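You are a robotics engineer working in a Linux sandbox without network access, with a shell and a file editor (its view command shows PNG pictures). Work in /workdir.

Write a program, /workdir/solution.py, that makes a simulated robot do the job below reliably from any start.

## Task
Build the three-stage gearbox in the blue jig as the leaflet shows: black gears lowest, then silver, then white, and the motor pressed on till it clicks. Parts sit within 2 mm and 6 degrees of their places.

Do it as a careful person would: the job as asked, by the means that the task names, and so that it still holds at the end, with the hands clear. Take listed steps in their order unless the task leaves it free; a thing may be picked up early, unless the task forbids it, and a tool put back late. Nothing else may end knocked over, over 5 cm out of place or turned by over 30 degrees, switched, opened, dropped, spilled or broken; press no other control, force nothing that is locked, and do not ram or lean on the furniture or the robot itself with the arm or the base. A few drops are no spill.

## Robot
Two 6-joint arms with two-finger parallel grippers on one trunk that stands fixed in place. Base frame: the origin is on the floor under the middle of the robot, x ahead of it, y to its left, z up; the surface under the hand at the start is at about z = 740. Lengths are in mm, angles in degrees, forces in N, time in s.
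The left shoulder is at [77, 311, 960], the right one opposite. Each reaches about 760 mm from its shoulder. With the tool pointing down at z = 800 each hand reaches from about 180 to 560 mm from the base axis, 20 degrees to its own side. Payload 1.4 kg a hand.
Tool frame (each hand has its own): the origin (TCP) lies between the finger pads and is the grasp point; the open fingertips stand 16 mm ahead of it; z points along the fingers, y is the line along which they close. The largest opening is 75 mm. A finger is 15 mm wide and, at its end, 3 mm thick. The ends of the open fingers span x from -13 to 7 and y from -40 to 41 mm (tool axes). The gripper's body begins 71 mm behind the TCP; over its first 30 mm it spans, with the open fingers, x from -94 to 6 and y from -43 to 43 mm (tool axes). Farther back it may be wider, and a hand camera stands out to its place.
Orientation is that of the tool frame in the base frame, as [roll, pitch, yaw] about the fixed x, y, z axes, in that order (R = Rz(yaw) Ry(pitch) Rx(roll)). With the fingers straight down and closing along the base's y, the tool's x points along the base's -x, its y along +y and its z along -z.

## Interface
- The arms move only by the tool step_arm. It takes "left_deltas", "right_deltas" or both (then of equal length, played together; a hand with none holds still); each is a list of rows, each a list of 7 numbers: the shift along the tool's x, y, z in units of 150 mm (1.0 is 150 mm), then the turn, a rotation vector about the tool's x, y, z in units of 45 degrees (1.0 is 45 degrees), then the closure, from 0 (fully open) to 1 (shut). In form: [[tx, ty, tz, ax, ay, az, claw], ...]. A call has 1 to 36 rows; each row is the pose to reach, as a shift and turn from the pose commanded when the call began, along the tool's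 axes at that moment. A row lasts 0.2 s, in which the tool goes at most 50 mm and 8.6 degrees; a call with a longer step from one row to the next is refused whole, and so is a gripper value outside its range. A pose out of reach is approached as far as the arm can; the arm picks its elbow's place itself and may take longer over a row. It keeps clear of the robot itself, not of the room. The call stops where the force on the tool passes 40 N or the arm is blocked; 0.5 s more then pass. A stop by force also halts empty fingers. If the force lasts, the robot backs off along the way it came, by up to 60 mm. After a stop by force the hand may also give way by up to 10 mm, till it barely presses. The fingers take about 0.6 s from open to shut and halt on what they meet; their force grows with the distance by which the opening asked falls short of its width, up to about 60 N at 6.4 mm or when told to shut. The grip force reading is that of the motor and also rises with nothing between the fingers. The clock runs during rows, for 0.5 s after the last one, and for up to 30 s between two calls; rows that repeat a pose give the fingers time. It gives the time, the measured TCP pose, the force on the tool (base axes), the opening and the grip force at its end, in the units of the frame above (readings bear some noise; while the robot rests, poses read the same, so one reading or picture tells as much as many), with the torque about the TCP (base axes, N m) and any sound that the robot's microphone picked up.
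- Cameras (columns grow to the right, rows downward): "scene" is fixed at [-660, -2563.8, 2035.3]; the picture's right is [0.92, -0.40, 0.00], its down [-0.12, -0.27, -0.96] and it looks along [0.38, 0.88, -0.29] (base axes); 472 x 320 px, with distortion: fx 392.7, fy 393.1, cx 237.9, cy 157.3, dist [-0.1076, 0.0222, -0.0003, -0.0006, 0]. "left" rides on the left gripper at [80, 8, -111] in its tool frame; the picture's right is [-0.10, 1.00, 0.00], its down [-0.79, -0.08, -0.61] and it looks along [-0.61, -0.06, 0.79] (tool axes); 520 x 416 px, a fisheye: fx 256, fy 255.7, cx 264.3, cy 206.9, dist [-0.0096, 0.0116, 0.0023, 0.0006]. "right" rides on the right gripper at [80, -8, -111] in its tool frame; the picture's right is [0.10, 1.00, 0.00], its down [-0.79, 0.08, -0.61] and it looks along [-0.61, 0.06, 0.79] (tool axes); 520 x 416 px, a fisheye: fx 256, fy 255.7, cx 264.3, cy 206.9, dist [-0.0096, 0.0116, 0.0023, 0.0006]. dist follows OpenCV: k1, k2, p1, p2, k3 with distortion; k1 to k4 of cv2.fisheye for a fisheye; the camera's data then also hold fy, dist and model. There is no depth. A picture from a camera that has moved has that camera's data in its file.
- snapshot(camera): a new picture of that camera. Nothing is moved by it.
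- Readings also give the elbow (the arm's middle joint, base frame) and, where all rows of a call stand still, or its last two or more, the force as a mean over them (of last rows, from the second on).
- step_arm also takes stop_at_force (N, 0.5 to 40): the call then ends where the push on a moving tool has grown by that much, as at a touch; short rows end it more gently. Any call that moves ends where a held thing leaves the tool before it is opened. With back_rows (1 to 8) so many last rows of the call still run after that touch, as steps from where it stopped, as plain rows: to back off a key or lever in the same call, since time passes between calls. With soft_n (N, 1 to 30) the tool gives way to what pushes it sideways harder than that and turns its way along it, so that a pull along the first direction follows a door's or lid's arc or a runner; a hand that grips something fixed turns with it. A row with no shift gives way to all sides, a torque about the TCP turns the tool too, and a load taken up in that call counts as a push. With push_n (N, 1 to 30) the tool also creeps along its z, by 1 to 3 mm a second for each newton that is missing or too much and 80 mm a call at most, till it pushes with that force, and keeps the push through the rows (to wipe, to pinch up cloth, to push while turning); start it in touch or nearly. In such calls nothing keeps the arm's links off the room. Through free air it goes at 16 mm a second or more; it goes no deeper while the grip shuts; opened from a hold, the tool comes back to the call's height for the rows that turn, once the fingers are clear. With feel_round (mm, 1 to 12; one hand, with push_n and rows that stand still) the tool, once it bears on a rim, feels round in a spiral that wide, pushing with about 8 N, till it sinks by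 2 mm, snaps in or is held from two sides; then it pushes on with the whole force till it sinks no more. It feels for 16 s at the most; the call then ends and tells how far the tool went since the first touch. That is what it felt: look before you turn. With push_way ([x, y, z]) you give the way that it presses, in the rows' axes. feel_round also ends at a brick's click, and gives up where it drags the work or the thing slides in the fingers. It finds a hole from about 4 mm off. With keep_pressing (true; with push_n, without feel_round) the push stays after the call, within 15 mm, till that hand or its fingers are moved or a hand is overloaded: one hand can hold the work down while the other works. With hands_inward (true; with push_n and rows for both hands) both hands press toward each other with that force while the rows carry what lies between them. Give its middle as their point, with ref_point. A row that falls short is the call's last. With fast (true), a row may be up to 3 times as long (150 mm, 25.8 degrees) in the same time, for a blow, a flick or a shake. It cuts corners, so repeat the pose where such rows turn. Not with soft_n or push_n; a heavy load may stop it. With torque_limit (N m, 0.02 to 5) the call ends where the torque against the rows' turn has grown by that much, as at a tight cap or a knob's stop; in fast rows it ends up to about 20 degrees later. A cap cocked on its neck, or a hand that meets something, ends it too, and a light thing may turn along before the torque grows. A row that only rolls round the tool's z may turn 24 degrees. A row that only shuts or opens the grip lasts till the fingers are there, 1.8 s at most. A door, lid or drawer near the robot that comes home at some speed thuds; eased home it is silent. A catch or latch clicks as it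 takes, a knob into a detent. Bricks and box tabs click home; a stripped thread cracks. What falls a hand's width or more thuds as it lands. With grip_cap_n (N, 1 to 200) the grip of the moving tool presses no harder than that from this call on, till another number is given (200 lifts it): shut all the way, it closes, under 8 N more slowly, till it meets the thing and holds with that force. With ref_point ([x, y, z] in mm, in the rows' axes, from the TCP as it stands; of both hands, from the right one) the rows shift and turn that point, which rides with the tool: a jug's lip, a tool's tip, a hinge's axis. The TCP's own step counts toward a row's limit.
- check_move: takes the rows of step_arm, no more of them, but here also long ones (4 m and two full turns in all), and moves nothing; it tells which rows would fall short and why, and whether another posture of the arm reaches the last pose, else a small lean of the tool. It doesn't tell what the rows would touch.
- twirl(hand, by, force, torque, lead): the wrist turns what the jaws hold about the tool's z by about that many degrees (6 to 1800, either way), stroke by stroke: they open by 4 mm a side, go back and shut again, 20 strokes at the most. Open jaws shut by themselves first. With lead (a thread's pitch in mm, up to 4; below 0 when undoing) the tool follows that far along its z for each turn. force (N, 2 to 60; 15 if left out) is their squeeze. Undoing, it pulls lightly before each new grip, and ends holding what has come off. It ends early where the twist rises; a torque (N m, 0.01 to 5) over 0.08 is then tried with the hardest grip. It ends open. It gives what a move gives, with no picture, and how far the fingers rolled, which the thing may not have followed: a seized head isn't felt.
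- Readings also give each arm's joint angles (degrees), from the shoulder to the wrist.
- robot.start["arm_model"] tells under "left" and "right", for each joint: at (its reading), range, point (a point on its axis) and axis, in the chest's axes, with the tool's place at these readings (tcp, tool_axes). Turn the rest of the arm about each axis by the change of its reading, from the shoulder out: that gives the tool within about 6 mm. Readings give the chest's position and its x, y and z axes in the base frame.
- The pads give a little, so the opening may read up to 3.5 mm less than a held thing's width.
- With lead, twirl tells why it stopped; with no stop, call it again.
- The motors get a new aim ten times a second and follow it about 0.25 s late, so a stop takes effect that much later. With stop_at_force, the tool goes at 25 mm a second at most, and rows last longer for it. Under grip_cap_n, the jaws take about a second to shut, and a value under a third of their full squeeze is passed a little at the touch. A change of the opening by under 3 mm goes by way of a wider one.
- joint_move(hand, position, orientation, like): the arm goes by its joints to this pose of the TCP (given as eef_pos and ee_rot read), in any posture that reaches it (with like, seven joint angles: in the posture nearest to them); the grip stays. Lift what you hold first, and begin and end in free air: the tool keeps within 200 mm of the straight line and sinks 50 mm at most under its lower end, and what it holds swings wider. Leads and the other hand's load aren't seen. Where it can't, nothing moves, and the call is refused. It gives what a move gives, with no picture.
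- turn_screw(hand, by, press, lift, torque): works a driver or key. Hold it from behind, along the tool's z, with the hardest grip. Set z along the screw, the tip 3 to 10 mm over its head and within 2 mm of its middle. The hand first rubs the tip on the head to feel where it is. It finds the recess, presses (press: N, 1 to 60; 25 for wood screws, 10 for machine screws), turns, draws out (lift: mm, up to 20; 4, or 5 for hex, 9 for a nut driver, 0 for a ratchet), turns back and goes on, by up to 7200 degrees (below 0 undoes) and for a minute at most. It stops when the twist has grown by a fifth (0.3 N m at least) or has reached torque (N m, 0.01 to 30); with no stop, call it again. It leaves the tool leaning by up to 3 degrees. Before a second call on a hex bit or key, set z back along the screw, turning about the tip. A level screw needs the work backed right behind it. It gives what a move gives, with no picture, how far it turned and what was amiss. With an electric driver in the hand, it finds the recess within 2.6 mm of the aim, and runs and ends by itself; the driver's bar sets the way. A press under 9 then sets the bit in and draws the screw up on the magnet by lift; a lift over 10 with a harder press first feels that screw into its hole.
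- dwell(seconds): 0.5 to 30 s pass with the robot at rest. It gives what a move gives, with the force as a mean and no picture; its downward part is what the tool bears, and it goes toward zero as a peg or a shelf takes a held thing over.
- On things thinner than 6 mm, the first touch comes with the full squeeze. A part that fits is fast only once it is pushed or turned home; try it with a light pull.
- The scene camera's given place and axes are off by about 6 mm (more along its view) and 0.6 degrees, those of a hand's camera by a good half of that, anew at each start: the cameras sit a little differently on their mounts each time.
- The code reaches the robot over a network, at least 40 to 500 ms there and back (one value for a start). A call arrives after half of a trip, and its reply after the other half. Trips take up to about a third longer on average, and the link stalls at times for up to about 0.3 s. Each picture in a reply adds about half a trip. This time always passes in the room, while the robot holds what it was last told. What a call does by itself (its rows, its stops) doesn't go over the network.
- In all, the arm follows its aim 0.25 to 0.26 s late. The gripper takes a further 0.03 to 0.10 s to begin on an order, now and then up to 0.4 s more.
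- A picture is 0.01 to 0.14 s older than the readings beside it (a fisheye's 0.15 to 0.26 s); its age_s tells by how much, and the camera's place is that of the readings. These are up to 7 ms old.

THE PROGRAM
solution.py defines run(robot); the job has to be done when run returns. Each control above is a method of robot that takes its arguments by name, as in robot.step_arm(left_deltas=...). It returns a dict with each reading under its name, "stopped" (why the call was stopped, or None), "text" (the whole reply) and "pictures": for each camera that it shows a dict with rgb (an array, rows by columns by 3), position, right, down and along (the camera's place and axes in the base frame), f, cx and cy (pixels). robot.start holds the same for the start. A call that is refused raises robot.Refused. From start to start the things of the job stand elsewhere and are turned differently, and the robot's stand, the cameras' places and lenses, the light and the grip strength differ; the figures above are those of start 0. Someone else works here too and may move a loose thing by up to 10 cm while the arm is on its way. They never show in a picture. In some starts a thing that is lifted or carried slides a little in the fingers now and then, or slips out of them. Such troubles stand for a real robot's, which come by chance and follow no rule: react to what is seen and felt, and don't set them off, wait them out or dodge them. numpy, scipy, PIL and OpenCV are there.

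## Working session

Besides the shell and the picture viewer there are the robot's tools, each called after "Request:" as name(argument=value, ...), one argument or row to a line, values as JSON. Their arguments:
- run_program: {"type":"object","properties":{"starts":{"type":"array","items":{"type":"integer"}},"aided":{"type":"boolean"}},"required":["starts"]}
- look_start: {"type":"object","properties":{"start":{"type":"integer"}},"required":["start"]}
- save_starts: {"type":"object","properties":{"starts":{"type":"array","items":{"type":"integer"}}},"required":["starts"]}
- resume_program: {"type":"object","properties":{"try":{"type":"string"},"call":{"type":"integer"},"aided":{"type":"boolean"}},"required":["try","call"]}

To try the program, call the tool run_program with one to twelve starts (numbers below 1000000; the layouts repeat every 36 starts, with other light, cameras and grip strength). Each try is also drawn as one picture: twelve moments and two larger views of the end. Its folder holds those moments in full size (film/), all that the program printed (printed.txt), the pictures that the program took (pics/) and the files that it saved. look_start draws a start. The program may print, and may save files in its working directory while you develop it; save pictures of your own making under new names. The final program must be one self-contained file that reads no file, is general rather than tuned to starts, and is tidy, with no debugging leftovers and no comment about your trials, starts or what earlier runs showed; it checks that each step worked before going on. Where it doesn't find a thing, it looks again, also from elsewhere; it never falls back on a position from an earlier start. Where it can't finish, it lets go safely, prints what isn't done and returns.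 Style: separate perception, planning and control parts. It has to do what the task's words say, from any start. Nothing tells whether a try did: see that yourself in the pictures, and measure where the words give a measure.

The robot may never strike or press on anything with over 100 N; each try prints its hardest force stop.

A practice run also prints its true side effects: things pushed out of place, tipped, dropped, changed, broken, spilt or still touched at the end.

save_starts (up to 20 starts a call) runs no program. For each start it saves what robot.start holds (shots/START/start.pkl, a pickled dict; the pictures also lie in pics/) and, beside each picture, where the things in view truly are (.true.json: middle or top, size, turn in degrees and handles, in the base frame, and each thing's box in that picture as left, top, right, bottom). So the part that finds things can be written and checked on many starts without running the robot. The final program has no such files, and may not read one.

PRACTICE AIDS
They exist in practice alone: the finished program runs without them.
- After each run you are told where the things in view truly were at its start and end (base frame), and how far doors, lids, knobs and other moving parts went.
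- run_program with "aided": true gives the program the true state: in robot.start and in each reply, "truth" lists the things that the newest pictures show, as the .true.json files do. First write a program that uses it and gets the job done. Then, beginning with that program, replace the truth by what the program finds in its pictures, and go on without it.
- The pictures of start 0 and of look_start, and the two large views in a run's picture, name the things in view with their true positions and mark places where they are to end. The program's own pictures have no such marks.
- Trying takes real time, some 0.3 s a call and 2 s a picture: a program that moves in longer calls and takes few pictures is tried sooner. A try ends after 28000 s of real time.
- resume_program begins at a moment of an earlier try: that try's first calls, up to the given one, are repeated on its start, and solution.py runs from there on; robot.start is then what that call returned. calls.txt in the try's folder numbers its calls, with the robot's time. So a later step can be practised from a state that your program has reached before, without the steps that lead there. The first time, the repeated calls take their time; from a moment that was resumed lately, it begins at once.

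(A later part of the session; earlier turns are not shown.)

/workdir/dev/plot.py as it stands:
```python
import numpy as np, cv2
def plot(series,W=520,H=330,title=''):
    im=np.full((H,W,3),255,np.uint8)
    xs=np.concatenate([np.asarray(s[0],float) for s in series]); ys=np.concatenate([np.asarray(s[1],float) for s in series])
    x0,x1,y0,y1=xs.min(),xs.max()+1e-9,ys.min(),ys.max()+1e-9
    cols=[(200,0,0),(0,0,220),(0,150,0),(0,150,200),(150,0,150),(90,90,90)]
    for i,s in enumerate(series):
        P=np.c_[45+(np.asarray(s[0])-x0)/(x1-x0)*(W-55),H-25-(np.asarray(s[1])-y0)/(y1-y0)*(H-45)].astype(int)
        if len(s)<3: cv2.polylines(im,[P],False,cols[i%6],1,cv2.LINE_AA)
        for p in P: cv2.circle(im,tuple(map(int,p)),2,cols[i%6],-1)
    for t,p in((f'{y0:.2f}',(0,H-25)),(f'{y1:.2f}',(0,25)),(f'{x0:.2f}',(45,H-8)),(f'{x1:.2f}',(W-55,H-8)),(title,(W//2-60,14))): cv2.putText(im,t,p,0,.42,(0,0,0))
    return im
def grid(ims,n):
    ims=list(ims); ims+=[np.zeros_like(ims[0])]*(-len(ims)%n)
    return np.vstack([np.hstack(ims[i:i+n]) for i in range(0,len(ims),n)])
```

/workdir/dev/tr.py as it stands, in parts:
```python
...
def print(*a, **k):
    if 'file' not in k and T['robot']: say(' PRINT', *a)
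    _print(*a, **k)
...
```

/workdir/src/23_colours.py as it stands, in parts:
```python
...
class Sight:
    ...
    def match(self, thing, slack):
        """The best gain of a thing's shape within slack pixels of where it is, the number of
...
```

```bash
cd /workdir/runs; awk '/STEP 15/,/STEP 19/' 027_start47/trace.txt | grep -v "settle\|see insert\|see hover\|hover" | cut -c1-220 | head -90
```

```text
 595 == STEP 15 white planet 2 clock 952 cpu 58 []
 595   plan planet 1.18 [ 480.8 -479.8  740. ] yaw 0.0 tilt 0.0 right pitch 8 cost 1.8  
 598      see inspect planet 0.85/0  [ 479.2 -478.8  740. ] yaw 0.0 tilt 0.0 TRUE wh [475.0, -482.0] z740 yaw 158 tilt 0
 598   plan planet 1.17 [ 479.2 -478.8  740. ] yaw 0.0 tilt 0.0 right pitch 8 cost 0.8  
 601      see pick planet 0.69/2  [ 479.2 -478.8  740.1] yaw 0.0 tilt 0.0 TRUE wh [475.0, -482.0] z740 yaw 158 tilt 0
 605     dip 14.7 -> 11.4 [ 478.96 -480.06  757.  ] lack 0.13
 606     dip 7.0 -> 0.3 [ 478.85 -480.05  756.66] lack 0.13
 606     floor -0.0
 607     grip 8.5 -> 14.4 60N [ 478.85 -480.05  756.66]
 607     take planet tips 0.1
 616     dip 8.3 -> 7.1 [ 1.02  1.21 -5.67 -0.2  -0.46  1.07] lack 0.13
 617     dip 4.7 -> 0.5 [ 0.92  1.63 -5.17 -0.18 -0.53  1.15] lack 0.13
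 618     dip 4.2 -> -0.1 [ 0.83  1.71 -5.25 -0.18 -0.52  1.16] lack 0.13
 622     dip 4.7 -> 0.5 [ 0.61 -0.09 -5.19 -0.54 -0.49  3.23] lack 0.13
 623     dip 4.2 -> 0.1 [ 0.64 -0.06 -5.09 -0.54 -0.52  3.27] lack 0.13
 624   HEARD thud
 624     grip 23.0 -> 23.3 0N [414.8  -88.22 855.97]
 627      see has_gone_home jig 0.87/2 
 627      see has_gone_home silver ring 0.81/1 
 627      see has_gone_home planet 0.89/2 
 627      see has_gone_home carrier 0.63/5  [ 425.8 -101.   819.7] yaw 0.5 tilt 0.1 TRUE pl [424.0, -100.0] z820 yaw 26 tilt 0
 627      see has_gone_home planet 0.29/2 BAD
 627    SEAT planet 0.41/6.3 [-0.84  6.21  1.05 -0.11 -0.08 -0.12] [417.6 -87.2 834.2] yaw 120.5 tilt 0.1 TRUE si [418.0, -86.0] z819 yaw 11 tilt 0
 630      see has_gone_home jig 0.93/4 
 630      see has_gone_home silver ring 0.79/2 
 630      see has_gone_home planet 0.70/2 
 630      see has_gone_home carrier 0.69/4  [ 425.9 -101.2  819.7] yaw -0.2 tilt 0.1 TRUE pl [424.0, -100.0] z820 yaw 26 tilt 0
 630      see has_gone_home planet 0.26/3 BAD
 630    SEAT planet 0.53/2.2 [ 0.09 -1.51 -2.    0.32 -0.73  0.01] [418.  -87.3 834.2] yaw 119.8 tilt 0.1 TRUE si [418.0, -86.0] z819 yaw 11 tilt 0
 630 == STEP 16 white planet 3 clock 1010 cpu 60 []
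 630   plan planet 1.19 [ 562.3 -474.   740. ] yaw 0.0 tilt 0.0 right pitch 15 cost 2.0  
 633      see inspect planet 0.77/1  [ 563.5 -474.7  740. ] yaw 0.0 tilt 0.0 TRUE wh [559.0, -477.0] z740 yaw 56 tilt 0
 633   plan planet 1.20 [ 563.5 -474.7  740. ] yaw 0.0 tilt 0.0 right pitch 15 cost 1.0  
 636      see pick planet 0.74/2  [ 563.2 -474.8  740.1] yaw 0.0 tilt 0.0 TRUE wh [559.0, -477.0] z740 yaw 56 tilt 0
 639     dip 12.8 -> 10.0 [ 560.81 -475.46  756.72] lack 0.13
 640     dip 7.0 -> 0.3 [ 560.71 -475.46  756.45] lack 0.13
 640     floor -0.5
 641     grip 8.5 -> 13.3 49N [ 560.78 -475.51  756.72]
 641     take planet tips 0.1
 650     dip 9.8 -> 7.8 [ 0.24  0.25 -6.5  -0.14 -0.25  0.23] lack 0.13
 651     dip 5.5 -> 3.8 [ 0.79  0.43 -2.73  0.05 -0.62  0.22] lack 0.13
 654     grip 23.0 -> 23.7 0N [ 417.65 -115.77  854.67]
 657      see has_gone_home jig 0.84/1 
 657      see has_gone_home silver ring 0.88/3 
 657      see has_gone_home planet 0.97/5 
 657      see has_gone_home planet 0.33/2 BAD
 657      see has_gone_home carrier 0.71/1  [ 426.5 -101.8  819.6] yaw 2.0 tilt 0.1 TRUE pl [425.0, -101.0] z820 yaw 30 tilt 0
 657      see has_gone_home planet 0.80/7 
 657    SEAT planet 0.80/0.4 [-0.36  0.51  0.18  1.91  3.48 -0.02] [ 418.9 -115.   834.4] yaw -118.5 tilt 0.2 TRUE wh [417.0, -114.0] z834 yaw 106 tilt 0
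 657 == STEP 17 white ring clock 1051 cpu 62 []
 657   plan white ring 1.32 [ 326.6 -398.8  740. ] yaw 0.0 tilt 0.0 right pitch 8 cost 1.2  
 660      see inspect white ring 0.92/0  [ 327.4 -397.6  740.7] yaw 6.2 tilt 0.5 TRUE wh [325.0, -398.0] z740 yaw 6 tilt 0
 660   plan white ring 1.31 [ 327.4 -397.6  740.7] yaw 6.2 tilt 0.5 right pitch 8 cost 0.2  
 664      see pick white ring 0.91/2  [ 327.6 -397.3  740.7] yaw 6.3 tilt 0.5 TRUE wh [325.0, -398.0] z740 yaw 6 tilt 0
 667     dip 6.2 -> 6.8  lack 0.07
 668     grip 51.5 -> 56.6 47N [ 326.56 -397.81  761.31]
 668     take white ring tips 4.1
 677     dip 9.8 -> 8.0 [  0.55   0.65 -11.23   0.45  -0.29   0.13] lack 0.07
 684     dip 11.0 -> 7.9 [ 1.    0.89 -3.6   0.7  -0.92  0.11] lack 0.07
 685     dip 3.6 -> 2.3 [ 1.27  1.05 -1.3   0.74 -1.18  0.12] lack 0.07
 686     grip 66.0 -> 65.5 0N [ 426.82 -103.15  851.31]
 689      see has_gone_home jig 0.86/2 
 689      see has_gone_home silver ring 0.76/9 
 689      see has_gone_home carrier 0.40/3 BAD [ 426.8 -101.6  819.6] yaw 1.2 tilt 0.1 TRUE pl [426.0, -100.0] z820 yaw 31 tilt 0
 689    SEAT white ring 0.88/0.9 [-1.1  -0.72  0.68 -0.09  0.24  0.19] [ 427.9 -101.7  829.5] yaw 90.4 tilt 0.1 TRUE wh [424.0, -102.0] z829 yaw 91 tilt 0
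 689 == STEP 18 motor clock 1101 cpu 65 []
 689   plan motor -0.56 [ 544.7 -144.8  740. ] yaw 135.0 tilt 0.0 right pitch 8 cost 1.6  
 692      see inspect motor 0.72/2  [ 546.2 -144.4  742.3] yaw 127.1 tilt 0.1 TRUE ge [544.0, -146.0] z740 yaw 128 tilt 0
 692   plan motor -0.72 [ 546.2 -144.4  742.3] yaw 127.1 tilt 0.1 right pitch 15 cost 0.6  
 695      see pick motor 0.60/13  [ 546.3 -145.3  742.2] yaw 127.0 tilt 0.2 TRUE ge [544.0, -146.0] z740 yaw 128 tilt 0
 697     dip 6.4 -> 6.1  lack 0.09
 698     grip 31.5 -> 36.9 48N [ 544.99 -146.7   787.32]
 698     take motor tips 28.4
 708     dip 8.9 -> 6.3 [ 0.38  0.52 -4.53 -0.65 -0.63  0.24] lack 0.09
 709   HEARD snap
 710     press 6 [-0.62  0.84 -0.88 -0.48 -0.75  0.34] True
 711     grip 46.0 -> 45.9 0N [ 425.01 -103.6   883.12]
 712  PRINT The gearbox is built.
 713  PRINT calls 713 pics 128 real 2390 cpu 70
```

```bash
cd /workdir/runs; awk '$1>=607 && $1<=624' 027_start47/trace.txt | cut -c1-200; cat ../dev/v1.py
```

```text
 607     grip 8.5 -> 14.4 60N [ 478.85 -480.05  756.66]
 607     take planet tips 0.1
 611      see insert jig 0.87/6 
 611      see insert silver ring 0.80/2 
 611      see insert planet 0.92/10 
 611      see insert carrier 0.56/6  [ 427.  -101.6  819.7] yaw 0.9 tilt 0.0 TRUE pl [424.0, -101.0] z820 yaw 27 tilt 0
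 611      see insert planet 0.64/5  [421.  -87.1 856.8] yaw 121.5 tilt 0.5 TRUE wh [415.0, -87.0] z859 yaw -177 tilt 10
 611    hover 9.5 [0. 0.] q [31. 35. 68. 67.  4. 20.]
 612      settle 0.17 in 0 [ 0.18  0.16  0.31 -0.12 -0.23 -0.02] [ 0.18  0.16  0.31 -0.12 -0.23 -0.02]
 614      see hover jig 0.89/5 
 614      see hover silver ring 0.79/5 
 614      see hover planet 0.92/2 
 614      see hover carrier 0.59/3  [ 427.  -101.6  819.8] yaw 0.7 tilt 0.1 TRUE pl [424.0, -101.0] z820 yaw 27 tilt 0
 614      see hover planet 0.68/1  [419.7 -88.2 847.2] yaw 120.9 tilt 0.7 TRUE wh [414.0, -88.0] z849 yaw -178 tilt 9
 615      settle 0.39 in 1 [ 0.2   0.99  0.58 -0.22  0.06 -0.22] [ 0.48  0.27  0.69 -0.44 -0.03  0.99]
 616     dip 8.3 -> 7.1 [ 1.02  1.21 -5.67 -0.2  -0.46  1.07] lack 0.13
 617     dip 4.7 -> 0.5 [ 0.92  1.63 -5.17 -0.18 -0.53  1.15] lack 0.13
 618     dip 4.2 -> -0.1 [ 0.83  1.71 -5.25 -0.18 -0.52  1.16] lack 0.13
 621      settle 1.39 in 3 [ 1.43  2.63 -2.44 -0.12 -0.55  0.58] [ 1.21  0.5  -2.85 -0.49 -0.42  2.62]
 622     dip 4.7 -> 0.5 [ 0.61 -0.09 -5.19 -0.54 -0.49  3.23] lack 0.13
 623     dip 4.2 -> 0.1 [ 0.64 -0.06 -5.09 -0.54 -0.52  3.27] lack 0.13
 624   HEARD thud
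 624     grip 23.0 -> 23.3 0N [414.8  -88.22 855.97]
from lib import *
# v1.py run:call[,call] ... -> crops of those pictures
ims=[]; half=int(os.environ.get('H',90)); sc=float(os.environ.get('S',2))
for a in sys.argv[1:]:
    run,calls=a.split(':'); P={p.call+1:p for p in shots(run)}
    for c in calls.split(','):
        p=P[int(c)]; ims.append(crop(p,sc,half,not os.environ.get('NO')))
cv2.imwrite('/workdir/view/a.png',grid(ims,int(os.environ.get('C',4))))
```

```bash
cd /workdir/runs; for r in 027*; do echo $r; grep -h "SEAT planet" -B1 $r/trace.txt | grep -v "^--" | awk '{ if ($2=="see") printf "%s ", $5; else printf "(%s) | ", $4 }'; echo; grep -h "HEARD" $r/trace.txt | tr '\n' ' '; echo; done
```

```text
027_start37
0.79/4 (0.82/0.1) | 0.77/1 (0.74/0.1) | 0.68/1 (0.61/0.2) | 0.78/2 (0.76/0.1) | 0.73/1 (0.79/0.1) | 0.74/3 (0.85/0.2) | 0.88/5 (0.86/0.2) | 0.81/2 (0.81/0.1) | 0.68/4 (0.79/0.2) | 

027_start38
0.73/2 (0.75/0.2) | 0.89/6 (0.94/0.1) | 0.65/1 (0.71/0.1) | 0.70/3 (0.74/0.1) | 0.68/1 (0.74/0.3) | 0.78/1 (0.78/0.1) | 0.77/3 (0.84/0.1) | 0.86/5 (0.86/0.2) | 0.67/1 (0.81/0.1) | 
 641   HEARD snap 
027_start41
0.67/20 (0.84/0.4) | 0.73/6 (0.79/0.2) | 

027_start47
0.71/3 (0.68/0.4) | 0.69/3 (0.73/0.1) | 0.63/2 (0.63/0.2) | 0.71/2 (0.74/0.3) | 0.83/6 (0.78/0.1) | 0.78/3 (0.80/0.2) | 0.78/4 (0.88/0.1) | 0.29/2 (0.41/6.3) | 0.26/3 (0.53/2.2) | 0.80/7 (0.80/0.4) | 
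 624   HEARD thud  709   HEARD snap 
027_start52
0.76/4 (0.88/0.2) | 0.66/1 (0.68/0.1) | 0.60/4 (0.74/0.2) | 0.88/4 (0.94/0.2) | 0.50/2 (0.44/5.4) | 0.72/4 (0.78/0.4) | 0.84/3 (0.83/0.2) | 0.80/7 (0.94/0.2) | 0.80/8 (0.83/0.3) | 

027_start53
0.75/7 (0.83/0.1) | 0.67/3 (0.70/0.2) | 0.75/2 (0.79/0.1) | 0.76/3 (0.84/0.1) | 0.78/6 (0.89/0.3) | 0.82/3 (0.85/0.2) | 0.78/5 (0.91/0.1) | 0.78/2 (0.79/0.3) | 0.84/5 (0.88/0.1) | 
 912   HEARD snap 
027_start54
0.85/4 (0.86/0.1) | 0.80/6 (0.87/0.2) | 0.41/3 (0.45/1.0) | 0.35/1 (0.31/0.7) | 0.67/3 (0.69/0.4) | 0.80/7 (0.88/0.2) | 0.79/7 (0.85/0.2) | 0.75/3 (0.84/0.3) | 0.61/14 (0.77/0.2) | 0.76/18 (0.84/0.3) | 0.69/12 (0.88/0.4) | 

027_start58
0.81/5 (0.92/0.1) | 0.64/1 (0.69/0.2) | 
```

```bash
cd /workdir/dev; H=45 S=4 python3 v1.py 027_start47:611,614,627,630 ; cp ../view/a.png ../view/b.png; NO=1 H=45 S=4 python3 v1.py 027_start47:611,614,627,630; python3 -c "
import cv2,numpy as np
cv2.imwrite('/workdir/view/a.png',np.vstack([cv2.imread('/workdir/view/a.png'),cv2.imread('/workdir/view/b.png')]))"; cat lib.py
```

```text
import os; os.environ['OMP_NUM_THREADS']=os.environ['OPENBLAS_NUM_THREADS']='1'
import sys,glob,pickle,time,json; sys.path.insert(0,'/workdir/dev')
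for _f in sorted(glob.glob('/workdir/src/*.py')): exec(compile(open(_f).read(),_f,'exec'))
from plot import grid,plot
np.set_printoptions(precision=2,suppress=True,linewidth=200)
def mkpic(data,sen,play,opening):
    p=Picture(data,sen,opening); p.q=data['q']; p.play=play; p.place(); return p
def load(run,start=None):
    st,log,notes=pickle.load(open(f'/workdir/runs/{run}/rec.pkl','rb'))
    st0=load_start(start) if start else st; arms={n:Arm(FakeStart(st0),n,Belief()) for n in('right','left')}; last=dict(left=st,right=st)
    for l in log:
        if isinstance(l[2],dict):
            for n in arms:
                if n+'_eef_pos' in l[2]: last[n]=l[2]
            for n,p in (l[2].get('pictures') or {}).items():
                p['rgb']=cv2.imdecode(p['rgb'],1)
                if n in arms: arms[n].read(last[n]); p['q']=arms[n].q
    return st,log,notes
def bgr(p,gamma=.75): return np.ascontiguousarray((255*(np.asarray(p)[...,::-1]/255.)**gamma).astype(np.uint8))
class FakeStart:
    def __init__(s,st): s.start=st
def setup(run):
    st,log,notes=load(run); B=Belief(); arms={n:Arm(FakeStart(st),n,B) for n in('right','left')}
    pics=[]
    for n in notes:
        rep=log[n[2]][2]; p=mkpic(rep['pictures'][n[1]],arms[n[1]].sensor,n[3],n[4]); p.tag=n[0]; p.name=n[1]; p.truth=rep.get('truth'); pics.append(p)
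    return B,arms,pics
def draw(p,things,sc=3,half=75,gamma=.75,text='',others=None,c=None):
    uv=np.vstack([visible_edges(p,t,[o for o in (others or things) if o is not t])[0] for t in things])
    if c is None: c=p.project(apply(things[0].pose,things[0].kind.shape.middle))
    c=np.clip(np.array(c).astype(int),half,[520-half,416-half]); x0,y0=c-half
    im=cv2.resize(bgr(p.rgb[y0:y0+2*half,x0:x0+2*half],gamma),None,fx=sc,fy=sc,interpolation=cv2.INTER_CUBIC)
    for u in ((uv-[x0,y0]+.5)*sc-.5): cv2.circle(im,(int(round(u[0])),int(round(u[1]))),1 if sc>2.5 else 0,(0,0,255),-1)
    im=np.ascontiguousarray(im[::-1,::-1]); cv2.putText(im,text,(3,16),0,.5,(0,255,255),1); return im
RUNS=['011_start0','011_start1','011_start5']+[f'012_start{s}' for s in(2,3,4,7,10,14,16,17,18,20,22)]
def ready(run):
    B,arms,pics=setup(run); vals,J=pickle.load(open('/workdir/dev/calibs.pkl','rb'))[run]
    for n,a in arms.items(): a.sensor.values[:]=vals[n]
    for p in pics: p.place()
    return B,arms,pics,J
def truths(pics):
    th={}
    for p in pics:
        for t in p.truth or []: th[(t['name'],tuple(t['centre']))]=t
    return list(th.values())
def orthoT(pics,T,x0,x1,y0,y1,res,pw=8):
    X,Y=np.meshgrid(np.arange(x0,x1,res),np.arange(y1,y0,-res)); P=apply(T,np.dstack([X,Y,0*X]).reshape(-1,3)); acc=np.zeros((len(P),3)); W=np.zeros(len(P))
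    for p in pics:
        d=length(P-p.eye); w=p.shows(P,4)*((p.eye[2]-P[:,2])/d**2*300)**pw
        im=cv2.remap(p.rgb,p.project(P).reshape(*X.shape,2).astype(np.float32),None,cv2.INTER_CUBIC).reshape(-1,3); acc+=im*w[:,None]; W+=w
    return np.clip(acc/(W[:,None]+1e-30),0,255).reshape(*X.shape,3)
KN={'gear cover':COVER,'ball bearing':BEARING,'output spindle':SPINDLE,'planet carrier':CARRIER,'geared motor':MOTOR,'gear tray':TRAY,'leaflet':LEAFLET,**{k.name+" gear":k for k in RINGS},**{c+" planet gear":PLANET for c in PLANET_SHADES}}
def truth_thing(t):
    k=KN[t['name']]; return Thing(k,shift(*t['centre'][:2],t['foot_top_z'][0])@turn('z',t['yaw']+(90 if k in(SPINDLE,CARRIER,LEAFLET) else 0)))
def rows_for(B,p,t): return B.rows((t,np.eye(6)),(p.sensor,-p.sensor.camera_jacobian(p,t.pose[:3,3])))
KINDS={**{k.name:k for k in [JIG,KIT_PLATE,TRAY,LEAFLET,*PARTS]},**{c+' planet':PLANET for c in PLANET_SHADES}}
def shots(run,start=None):
    st,log,notes=load(run,start); st0=load_start(start) if start else st; B=Belief(); arms={n:Arm(FakeStart(st0),n,B) for n in('right','left')}; out=[]
    import copy
    for n in notes:
        if not isinstance(n,dict): continue
        sen=copy.copy(arms[n['arm']].sensor); sen.values=n['values']; rep=log[n['call']][2]
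        p=mkpic(rep['pictures'][n['arm']],sen,n['play'],n['opening']); p.tag=n['tag']; p.name=n['arm']; p.truth=rep.get('truth'); p.things=[Thing(KINDS[k],T) for k,T in n['things']]; p.call=n['call']; out.append(p)
    return out
def crop(p,sc=3,half=60,marks=True,gamma=.75):
    c=p.project(p.things[-1].middle()) if p.things else p.project(apply(p.tool,[0,0,14]))
    ts=p.things if marks and p.things else [Thing(PLANET,shift(z=-1000))]
    return draw(p,ts,sc,half,gamma,f'{p.call} {p.tag}',c=c)
def load_start(run):
    st=pickle.load(open(f'/workdir/runs/{run}/rec.pkl','rb'))[0]; return st
```

View /workdir/view/a.png

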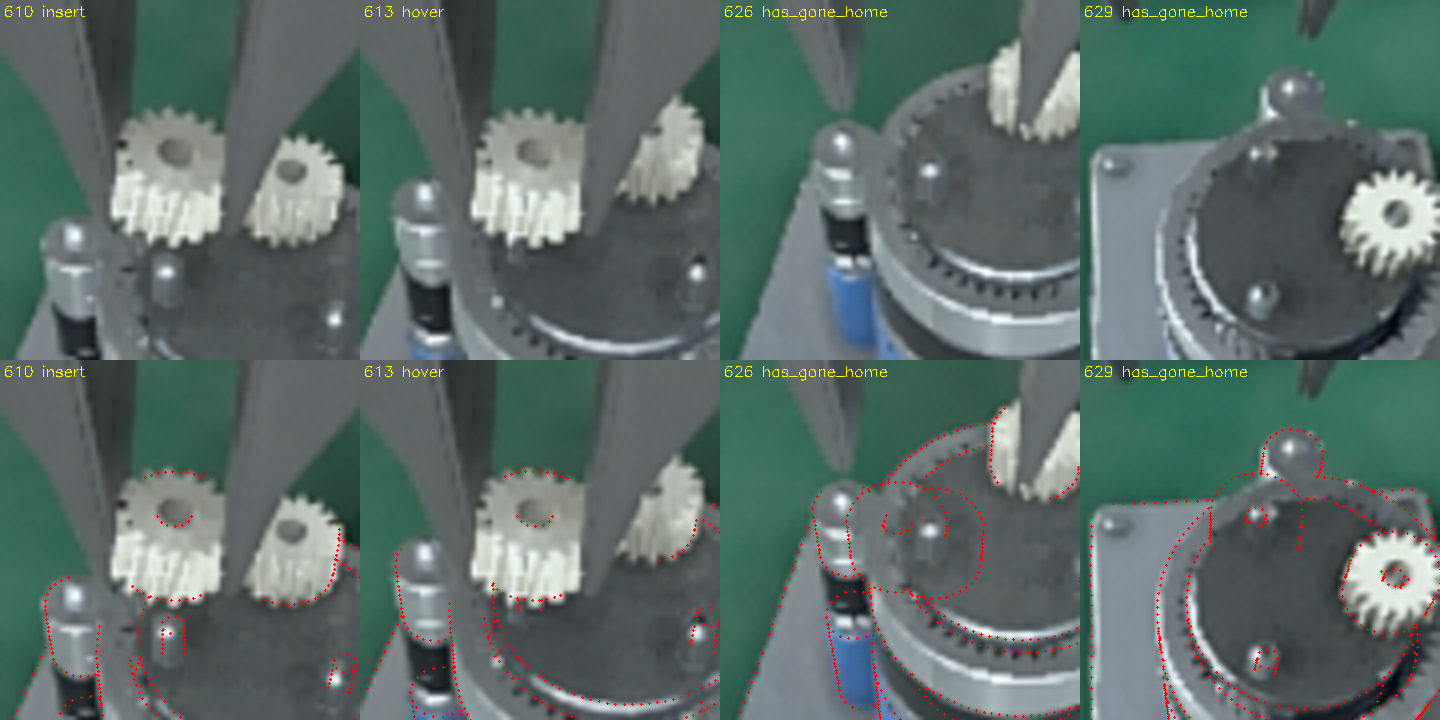

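```bash
cd /workdir/runs; awk '/STEP 6 /,0' 027_start41/trace.txt | grep -v "see .* jig\|see .* cover" | cut -c1-200 | head -120
```

```text
 279 == STEP 6 black planet 3 clock 496 cpu 25 []
 279   plan planet -1.20 [ 450.1 -176.8  740. ] yaw 0.0 tilt 0.0 right pitch 15 cost 2.0  
 282      see inspect planet 0.72/1  [ 451.4 -178.1  740. ] yaw -0.0 tilt 0.0 TRUE bl [451.0, -180.0] z740 yaw -169 tilt 0
 282   plan planet -1.24 [ 451.4 -178.1  740. ] yaw -0.0 tilt 0.0 right pitch 15 cost 1.0  
 283      settle 1.73 in 0 [ 2.17  0.58  1.12  0.1  -0.49  0.09] [ 2.17  0.58  1.12  0.1  -0.49  0.09]
 285      see pick planet 0.76/3  [ 451.6 -178.   740. ] yaw -0.0 tilt 0.1 TRUE bl [451.0, -180.0] z740 yaw -169 tilt 0
 287      settle 0.40 in 2 [ 2.89  0.71  0.35  0.11 -0.56  0.04] [ 0.46 -0.08  0.16 -0.14 -0.04  0.43]
 288     dip 13.8 -> 10.5 [ 450.06 -178.87  757.16] lack 0.26
 289     dip 7.0 -> 0.2 [ 450.04 -178.85  757.  ] lack 0.26
 289     floor 0.1
 290     grip 8.5 -> 13.3 60N [ 450.02 -178.86  756.93]
 290     take planet tips 0.1
 294      see insert planet 0.00/inf BAD
 294      see insert planet 0.70/2 
 294      see insert spindle 0.59/6  [524.1 -98.1 753.2] yaw 3.3 tilt 0.2 TRUE ou [525.0, -100.0] z753 yaw -85 tilt 0
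 294      see insert planet 0.63/1  [ 516.2 -114.4  825.9] yaw -117.3 tilt 5.5 TRUE bl [517.0, -116.0] z824 yaw -157 tilt 0
 294    hover 9.5 [0. 0.] q [21. 48. 52. 62. -5. -9.]
 297      settle 0.36 in 2 [ 0.33  0.59 -0.78 -0.14  0.14  0.01] [-0.06  0.23  0.87 -0.42  0.18  1.68]
 299      see hover planet 0.75/2 
 299      see hover planet 0.61/2 
 299      see hover spindle 0.77/6  [524.3 -98.  753.2] yaw 3.7 tilt 0.2 TRUE ou [525.0, -100.0] z753 yaw -85 tilt 0
 299      see hover planet 0.64/10  [ 518.1 -112.2  825.7] yaw -117.7 tilt 10.1 TRUE bl [519.0, -113.0] z814 yaw -158 tilt 5
 306      settle 0.76 in 6 [ 3.16  1.83  2.69  0.33 -0.76  0.07] [ 1.13  0.76  2.62  0.02 -0.35  0.73]
 307     dip 6.4 -> 0.9 [ 0.17  0.62 -9.95 -0.12 -0.    0.75] lack 0.26
 309     press 5 [ 0.18  0.86 -9.88 -0.07 -0.03  0.76] False
 310    hover 9.5 [0. 0.] q [21. 45. 63. 50. -7. -9.]
 311      settle 0.57 in 1 [ 0.76  0.75 -0.17  0.02 -0.43  0.76] [ 0.55 -0.15  0.03 -0.17 -0.4   1.39]
 313      see hover planet 0.00/inf BAD
 313      see hover planet 0.70/1 
 313      see hover spindle 0.86/5  [524.5 -98.  753.2] yaw 3.9 tilt 0.2 TRUE ou [526.0, -99.0] z753 yaw -84 tilt 0
 313      see hover planet 0.71/11  [ 517.8 -112.3  818.7] yaw -117.8 tilt 2.0 TRUE bl [519.0, -114.0] z807 yaw -158 tilt 5
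 319      settle 1.02 in 6 [ 1.03  0.38 -1.   -1.3   1.16  1.72] [-0.32  0.84 -0.89 -1.27  1.48  0.73]
 320     dip 9.9 -> 3.8 [ -0.93   1.   -10.62  -1.3    1.61   0.76] lack 0.26
 322     press 5 [ -0.38   0.1  -10.75  -1.21   1.6    0.64] False
 323    hover 9.5 [-1.48 -0.6 ] q [21. 45. 63. 51. -7. -9.]
 323      settle 0.61 in 0 [ 0.02 -0.5  -0.95 -1.14  1.25  0.6 ] [ 0.02 -0.5  -0.95 -1.14  1.25  0.6 ]
 325      see hover planet 0.00/inf BAD
 325      see hover planet 0.71/4 
 325      see hover spindle 0.70/1  [524.4 -98.1 753.2] yaw 5.8 tilt 0.2 TRUE ou [525.0, -100.0] z753 yaw -82 tilt 0
 325      see hover planet 0.66/2  [ 517.6 -113.1  819. ] yaw -116.8 tilt 3.1 TRUE bl [518.0, -115.0] z808 yaw -157 tilt 4
 331      settle 0.67 in 6 [ 0.06  0.23 -1.32 -1.83  2.15  2.62] [-0.41  0.1  -1.11 -2.21  2.07  3.84]
 332     dip 10.1 -> 4.5 [  0.99   0.64 -10.13  -2.14   2.1    3.83] lack 0.26
 334     press 5 [ 1.33  0.14 -9.84 -2.14  2.06  3.78] False
 335    hover 9.5 [1.48 0.6 ] q [21. 45. 63. 51. -7. -8.]
 338      settle 1.05 in 3 [ 3.66  1.7   0.01 -2.04  1.66  3.82] [ 0.72  0.21 -0.16 -2.4   2.29  4.75]
 340      see hover planet 0.00/inf BAD
 340      see hover planet 0.79/3 
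 340      see hover spindle 0.71/6  [524.6 -98.1 753.2] yaw 4.7 tilt 0.2 TRUE ou [526.0, -99.0] z753 yaw -81 tilt 0
 340      see hover planet 0.56/3  [ 519.7 -112.   818.2] yaw -118.9 tilt 3.3 TRUE bl [520.0, -114.0] z807 yaw -160 tilt 5
 342      settle 0.67 in 2 [ 0.9   0.49 -0.48 -2.29  1.96  3.68] [-0.05  0.06 -0.65 -2.27  2.2   4.19]
 343     dip 9.7 -> 4.2 [ -1.81   0.02 -10.02  -2.24   2.26   4.27] lack 0.26
 345     press 5 [ -2.     0.61 -10.36  -2.23   2.25   4.32] False
 346    hover 9.5 [-0.6   1.48] q [21. 46. 62. 51. -6. -7.]
 349      settle 0.93 in 3 [-1.74  2.31  0.22 -1.96  1.68  4.32] [-0.24  0.62  0.52 -2.69  1.14  5.55]
 351      see hover planet 0.00/inf BAD
 351      see hover planet 0.76/3 
 351      see hover spindle 0.69/3  [524.6 -97.8 753.2] yaw 5.7 tilt 0.2 TRUE ou [525.0, -99.0] z753 yaw -84 tilt 0
 351      see hover planet 0.61/3  [ 518.9 -111.1  818. ] yaw -120.8 tilt 3.7 TRUE bl [518.0, -113.0] z807 yaw -162 tilt 4
 357      settle 1.66 in 6 [-0.14  0.58 -0.29 -3.11  1.52  6.46] [-1.51  0.49 -0.67 -3.64  1.5  10.12]
 358     dip 9.7 -> 3.9 [ -0.73  -0.39 -10.26  -3.57   1.55  10.16] lack 0.26
 360     press 5 [ -0.76   0.2  -10.12  -3.52   1.5   10.21] False
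 361    hover 9.5 [ 0.6  -1.48] q [20. 46. 62. 52. -6. -2.]
 364      settle 0.71 in 3 [ 1.09 -1.4   0.46 -3.38  1.01 10.16] [ 0.37 -0.1   0.88 -2.69  1.48  6.52]
 366      see hover planet 0.00/inf BAD
 366      see hover planet 0.72/7 
 366      see hover spindle 0.70/4  [524.6 -98.4 753.2] yaw 7.1 tilt 0.2 TRUE ou [525.0, -101.0] z753 yaw -83 tilt 0
 366      see hover planet 0.42/5 BAD [ 519.4 -113.   817. ] yaw -120.9 tilt 3.4 TRUE bl [519.0, -116.0] z806 yaw -162 tilt 4
 372      settle 0.85 in 6 [ 0.87 -1.12  0.71 -2.78  1.47  8.  ] [ 0.09 -0.52  0.49 -2.22  1.94  5.28]
 373     dip 8.5 -> 3.1 [-1.76  0.78 -9.85 -2.45  2.22  5.22] lack 0.26
 375     press 5 [-1.77  0.72 -9.68 -2.46  2.21  5.28] False
 375  PRINT The black planet 3 is tried again: it does not go in.
 375  RECOVER {'regrip': False} True
 376     grip 8.5 -> 13.3 60N [-1.84  0.66 -9.33 -2.47  2.23  5.28]
 380      see insert planet 0.00/inf BAD
 380      see insert planet 0.00/inf BAD
 380      see insert spindle 0.66/6  [524.2 -98.3 753.2] yaw 6.7 tilt 0.2 TRUE ou [525.0, -101.0] z753 yaw -80 tilt 0
 380      see insert planet 0.45/2 BAD [ 517.9 -116.8  825.2] yaw -113.2 tilt 0.5 TRUE bl [518.0, -121.0] z815 yaw -124 tilt 0
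 380    hover 9.5 [0. 0.] q [ 21.  50.  52.  65. -13. -43.]
 384      settle 3.47 in 3 [ 1.51  3.48 -4.91  0.54 -0.28  0.21] [-0.43  2.77 -4.99 -0.22  0.19 -2.69]
 386      see hover planet 0.00/inf BAD
 386      see hover planet 0.00/inf BAD
 386      see hover spindle 0.69/5  [524.2 -98.2 753.2] yaw 7.2 tilt 0.3 TRUE ou [525.0, -101.0] z753 yaw -79 tilt 0
 386      see hover planet 0.46/2  [ 519.4 -114.7  822.8] yaw -110.6 tilt 1.9 TRUE bl [520.0, -119.0] z813 yaw -122 tilt 1
 393      settle 1.13 in 6 [ 0.15  0.67 -5.13 -0.32  0.28  0.  ] [-0.49 -1.27 -2.37 -1.28  0.14 -0.57]
 394     dip 11.4 -> 7.3 [ 0.14 -1.02 -8.6  -1.15 -0.11 -0.57] lack 0.26
 396     press 5 [-0.03 -0.3  -8.56 -1.07 -0.14 -0.52] False
 397    hover 9.5 [0. 0.] q [ 21.  51.  51.  65. -14. -44.]
 397      settle 0.71 in 0 [ 0.93  0.14  0.97 -0.92 -0.56 -0.52] [ 0.93  0.14  0.97 -0.92 -0.56 -0.52]
 399      see hover planet 0.00/inf BAD
 399      see hover planet 0.00/inf BAD
 399      see hover spindle 0.66/5  [524.3 -98.  753.2] yaw 5.6 tilt 0.3 TRUE ou [525.0, -101.0] z753 yaw -83 tilt 0
 399      see hover planet 0.18/6 BAD [ 517.8 -112.7  815.8] yaw -112.3 tilt 1.1 TRUE bl [518.0, -116.0] z806 yaw -124 tilt 1
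 400      settle 0.44 in 1 [ 1.22  0.52  1.88 -0.76 -0.63 -2.19] [ 0.81  0.3   2.31 -0.9  -0.45 -3.46]
 401     dip 6.7 -> 2.3 [ 0.25 -0.09 -8.85 -1.02 -0.19 -3.45] lack 0.26
 403     press 5 [ 0.06 -0.08 -9.19 -1.02 -0.18 -3.47] False
 404    hover 9.5 [-1.49 -0.59] q [ 21.  52.  50.  66. -14. -45.]
 407      settle 1.04 in 3 [-0.4  -0.48  0.88 -0.75 -0.65 -3.49] [-0.55  0.    1.51 -0.75 -0.98  0.86]
 409      see hover planet 0.00/inf BAD
 409      see hover planet 0.00/inf BAD
 409      see hover spindle 0.66/5  [524.3 -97.9 753.1] yaw 4.7 tilt 0.3 TRUE ou [525.0, -101.0] z753 yaw -83 tilt 0
 409      see hover planet 0.42/16 BAD [ 517.9 -112.4  816.4] yaw -115.3 tilt 1.2 TRUE bl [518.0, -116.0] z807 yaw -127 tilt 1
 415      settle 0.89 in 6 [-0.61 -0.18  1.27 -0.67 -0.93 -0.01] [-0.31 -0.22  1.37 -0.54 -1.49  9.64]
 416     dip 7.6 -> 3.3 [ 0.05 -0.08 -8.77 -0.68 -1.17  9.58] lack 0.26
 418     press 5 [-0.02 -0.37 -8.75 -0.71 -1.13  9.56] False
 419    hover 9.5 [1.49 0.59] q [ 21.  52.  50.  65. -12. -31.]
 420      settle 0.63 in 1 [ 2.35  0.35  0.26 -0.56 -1.64  9.54] [-0.26 -0.4   0.31 -0.71 -1.    8.76]
 422      see hover planet 0.00/inf BAD
 422      see hover planet 0.00/inf BAD
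 422      see hover spindle 0.78/3  [524.5 -97.9 753.1] yaw 3.9 tilt 0.3 TRUE ou [526.0, -101.0] z753 yaw -81 tilt 0
 422      see hover planet 0.28/2 BAD [ 520.4 -111.8  816.9] yaw -124.0 tilt 1.2 TRUE bl [520.0, -116.0] z807 yaw -136 tilt 1
 426      settle 0.39 in 4 [-0.07  0.5   0.69 -0.62 -1.01  7.87] [ 0.3   0.14  1.18 -1.02 -1.19  7.61]
 427     dip 7.8 -> 3.5 [-1.5  -0.55 -8.83 -1.08 -0.93  7.62] lack 0.26
 429     press 5 [-1.52 -0.27 -8.88 -0.99 -0.9   7.64] False
 430    hover 9.5 [-0.59  1.49] q [ 21.  52.  50.  65. -12. -32.]
 432      settle 0.74 in 2 [-0.03  1.4  -1.15 -0.7  -1.67  7.57] [-0.61  0.38 -1.29 -1.19 -1.51  5.55]
 434      see hover planet 0.00/inf BAD
 434      see hover planet 0.00/inf BAD
 434      see hover spindle 0.69/6  [524.7 -97.7 753.1] yaw 2.6 tilt 0.3 TRUE ou [525.0, -100.0] z753 yaw -85 tilt 0
 434      see hover planet 0.35/8 BAD [ 518.7 -110.6  818.8] yaw -121.6 tilt 1.9 TRUE bl [519.0, -114.0] z809 yaw -133 tilt 2
 437      settle 0.52 in 3 [-0.53  0.53 -1.25 -1.13 -1.52  4.17] [-0.41 -0.27 -1.21 -1.44 -1.55  3.57]
```

```bash
cd /workdir/dev; H=45 S=4 python3 v1.py 027_start41:294,299,313,325 ; cp ../view/a.png ../view/b.png; NO=1 H=45 S=4 python3 v1.py 027_start41:294,299,313,325; python3 -c "
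import cv2,numpy as np
cv2.imwrite('/workdir/view/a.png',np.vstack([cv2.imread('/workdir/view/a.png'),cv2.imread('/workdir/view/b.png')]))"; cd ../runs; python3 - <<'E'
import re,glob
for f in sorted(glob.glob('027*/trace.txt')):
    out=[]
    for l in open(f):
        m=re.match(r' *(\d+) +see (insert|hover) (planet) ([\d.]+)/(\w+) (BAD)? *\[(.*?)\] yaw \S+ tilt (\S+) TRUE (\w+) \[(.*?)\] z(\d+) yaw \S+ tilt (\d+)',l)
        if m:
            p=[float(x) for x in m[7].split()]; out.append(('| %s %s '%(m[1],m[9]) if m[2]=='insert' else '')+'%+.0f/%.0f:%s'%(p[2]-float(m[11]),float(m[8]),m[12]))
    print(f[:11],' '.join(out))
E
```

```text
027_start37 | 198 bl +0/2:1 +1/1:2 | 228 bl +1/0:1 +1/0:1 | 253 bl +1/0:0 +1/1:0 | 335 si +0/2:1 -0/0:2 | 361 si +0/1:1 +0/0:2 | 386 si +1/0:0 +2/1:0 | 463 wh +0/1:0 +0/0:2 | 493 wh +1/1:0 +1/0:2 | 518 wh -1/1:0 -1/2:1
027_start38 | 180 bl -1/4:0 -1/5:1 -0/4:1 | 219 bl +1/2:0 +1/0:2 | 268 bl +0/1:0 +1/0:1 | 354 si +1/2:1 +1/1:1 | 387 si +1/1:0 +1/0:2 | 413 si +2/8:0 +3/0:7 | 506 wh +0/1:1 +0/0:1 | 537 wh +0/1:1 +1/0:1 | 563 wh +0/0:0 -0/0:0
027_start41 | 219 bl +0/6:0 +2/1:7 | 251 bl +0/8:1 +1/2:9 +2/2:8 | 294 bl +2/6:0 +12/10:5 +12/2:5 +11/3:4 +11/3:5 +11/4:4 +11/3:4 | 380 bl +10/0:0 +10/2:1 +10/1:1 +9/1:1 +10/1:1 +10/2:2 +10/1:2
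027_start47 | 197 bl +0/0:1 +0/6:1 | 228 bl +0/1:1 +0/3:1 | 258 bl -1/1:0 +0/1:1 | 337 si -0/1:1 +0/0:1 | 364 si +0/1:1 +0/1:2 | 497 si +0/0:0 -0/1:1 | 584 wh +0/0:0 +0/0:1 | 611 wh -2/0:10 -2/1:9 | 645 wh -0/2:0 +0/1:2
027_start52 | 206 bl +1/2:0 +1/1:2 | 239 bl +0/5:0 +2/7:5 | 272 bl -1/8:0 +0/2:9 | 370 si +1/1:0 +1/1:2 | 401 si +2/7:0 +10/2:6 +15/1:7 +10/0:6 +9/0:6 +10/0:6 +1/11:7 | 476 si +2/2:17 +3/19:18 | 509 wh -0/0:5 +1/0:4 +0/1:1 | 603 wh +0/1:1 +0/1:1 | 635 wh -0/0:0 -0/1:1
027_start53 | 300 bl -1/8:0 -0/1:8 | 331 bl -0/1:0 -0/0:1 | 388 bl -1/1:0 -0/1:1 | 482 si +1/0:0 +1/1:1 | 512 si +0/0:0 +0/0:1 | 544 si +0/1:0 +0/0:1 | 632 wh +0/0:0 -0/0:1 | 694 wh -0/0:0 +0/2:1 | 842 wh +0/2:1 +0/2:2
027_start54 | 243 bl +1/9:0 +2/0:9 | 272 bl +1/11:1 +3/0:11 | 323 bl +1/0:0 +1/0:1 | 421 si +1/1:0 +1/0:1 | 449 si +1/0:0 +1/1:1 | 476 si +1/0:1 +2/1:1 | 570 wh +2/1:1 +1/0:1 +0/1:1 +1/2:1 | 623 wh +0/1:0 +1/1:1 | 646 wh +1/1:0 +1/1:1 +2/1:1
027_start58 | 195 bl -0/3:1 +1/0:4 | 229 bl +0/0:1 -0/1:1
```

View /workdir/view/a.png

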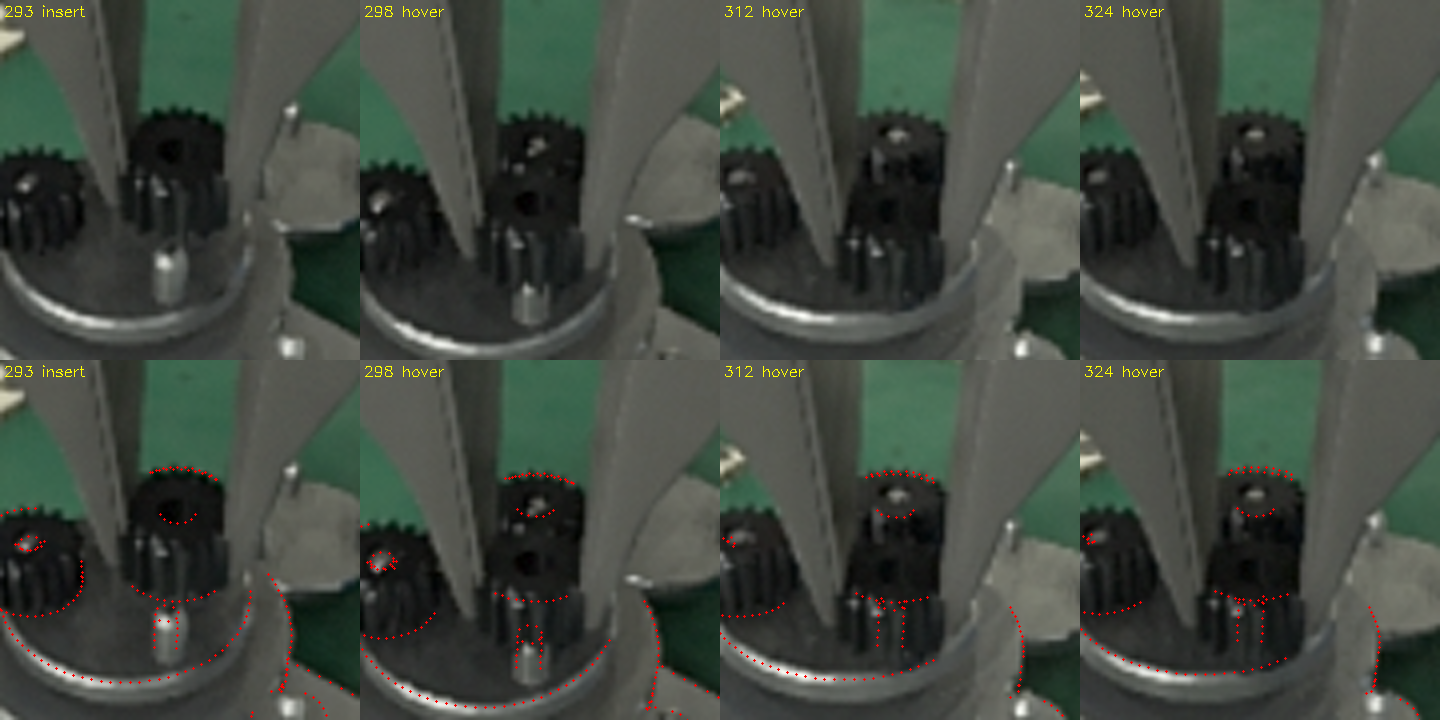

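```bash
cd /workdir/runs; grep -h "STEP\|PRINT\|SURVEY\|GONE\|RELAY\|RAKE" 027_start52/trace.txt | cut -c1-170 | head -70; echo; awk '$1>=476 && $1<=530' 027_start52/trace.txt | grep "plan \|inspect\|SEAT\|grip"| cut -c1-200
```

```text
  73 == STEP 1 cover clock 128 cpu 12 ['planet']
 125 == STEP 2 bearing clock 142 cpu 17 ['planet']
 162 == STEP 3 spindle clock 289 cpu 19 ['planet']
 190 == STEP 4 black planet 1 clock 296 cpu 21 ['planet']
 223 == STEP 5 black planet 2 clock 397 cpu 23 ['planet']
 258 == STEP 6 black planet 3 clock 404 cpu 25 ['planet']
 289 == STEP 7 black ring clock 404 cpu 27 ['planet']
 328 == STEP 8 carrier for the silver stage clock 404 cpu 31 ['planet']
 355 == STEP 9 silver planet 1 clock 404 cpu 34 ['planet']
 386 == STEP 10 silver planet 2 clock 404 cpu 36 ['planet']
 471  PRINT The silver planet 2 is tried again: it does not go in.
 494 == STEP 11 silver planet 3 clock 404 cpu 41 ['planet']
 533 == STEP 12 silver ring clock 907 cpu 43 ['planet']
 565 == STEP 13 carrier for the white stage clock 964 cpu 47 ['planet']
 589 == STEP 14 white planet 1 clock 972 cpu 50 ['planet']
 621 == STEP 15 white planet 2 clock 972 cpu 52 ['planet']
 645 == STEP 16 white planet 3 clock 972 cpu 54 ['planet']
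 645  SURVEY
 686  SURVEY
 729  SURVEY
 774  SURVEY
 816  SURVEY
 860  SURVEY
 902  SURVEY
 943  PRINT The white planet 3 is tried again: it is not to be found.
 943  SURVEY
 985  SURVEY
1027  SURVEY
1070  SURVEY
1113  SURVEY
1154  SURVEY
1196  SURVEY
1237  SURVEY
1279  SURVEY
1301  PRINT                           ~^^^^^^^^^^^^
1301  PRINT calls 1301 pics 307 real 3714 cpu 108

 488     grip 23.0 -> 22.4 0N [466.49  61.43 839.9 ]
 491    SEAT planet 0.44/5.4 [-3.37 -4.04  1.34  2.35  0.93  0.16] [468.4  64.4 819.1] yaw 109.6 tilt 0.1 TRUE si [467.0, 65.0] z819 yaw 154 tilt 0
 494    SEAT planet 0.78/0.4 [-0.53 -0.28  2.33  1.24 -0.55  0.01] [468.1  63.9 818.9] yaw 109.0 tilt 0.1 TRUE si [467.0, 65.0] z819 yaw 154 tilt 0
 494   plan planet 0.68 [ 409.4 -258.6  740. ] yaw 0.0 tilt 0.0 right pitch 22 cost 3.0  
 498      see inspect planet 0.81/4  [ 408.9 -258.9  740. ] yaw 0.0 tilt 0.1 TRUE wh [409.0, -259.0] z740 yaw -111 tilt 0
 498   plan planet 0.65 [ 408.9 -258.9  740. ] yaw 0.0 tilt 0.1 right pitch 22 cost 2.0  
 505     grip 8.5 -> 14.4 42N [ 405.56 -260.36  756.71]
 530     grip 23.0 -> 22.7 0N [462.4   30.73 837.87]
```

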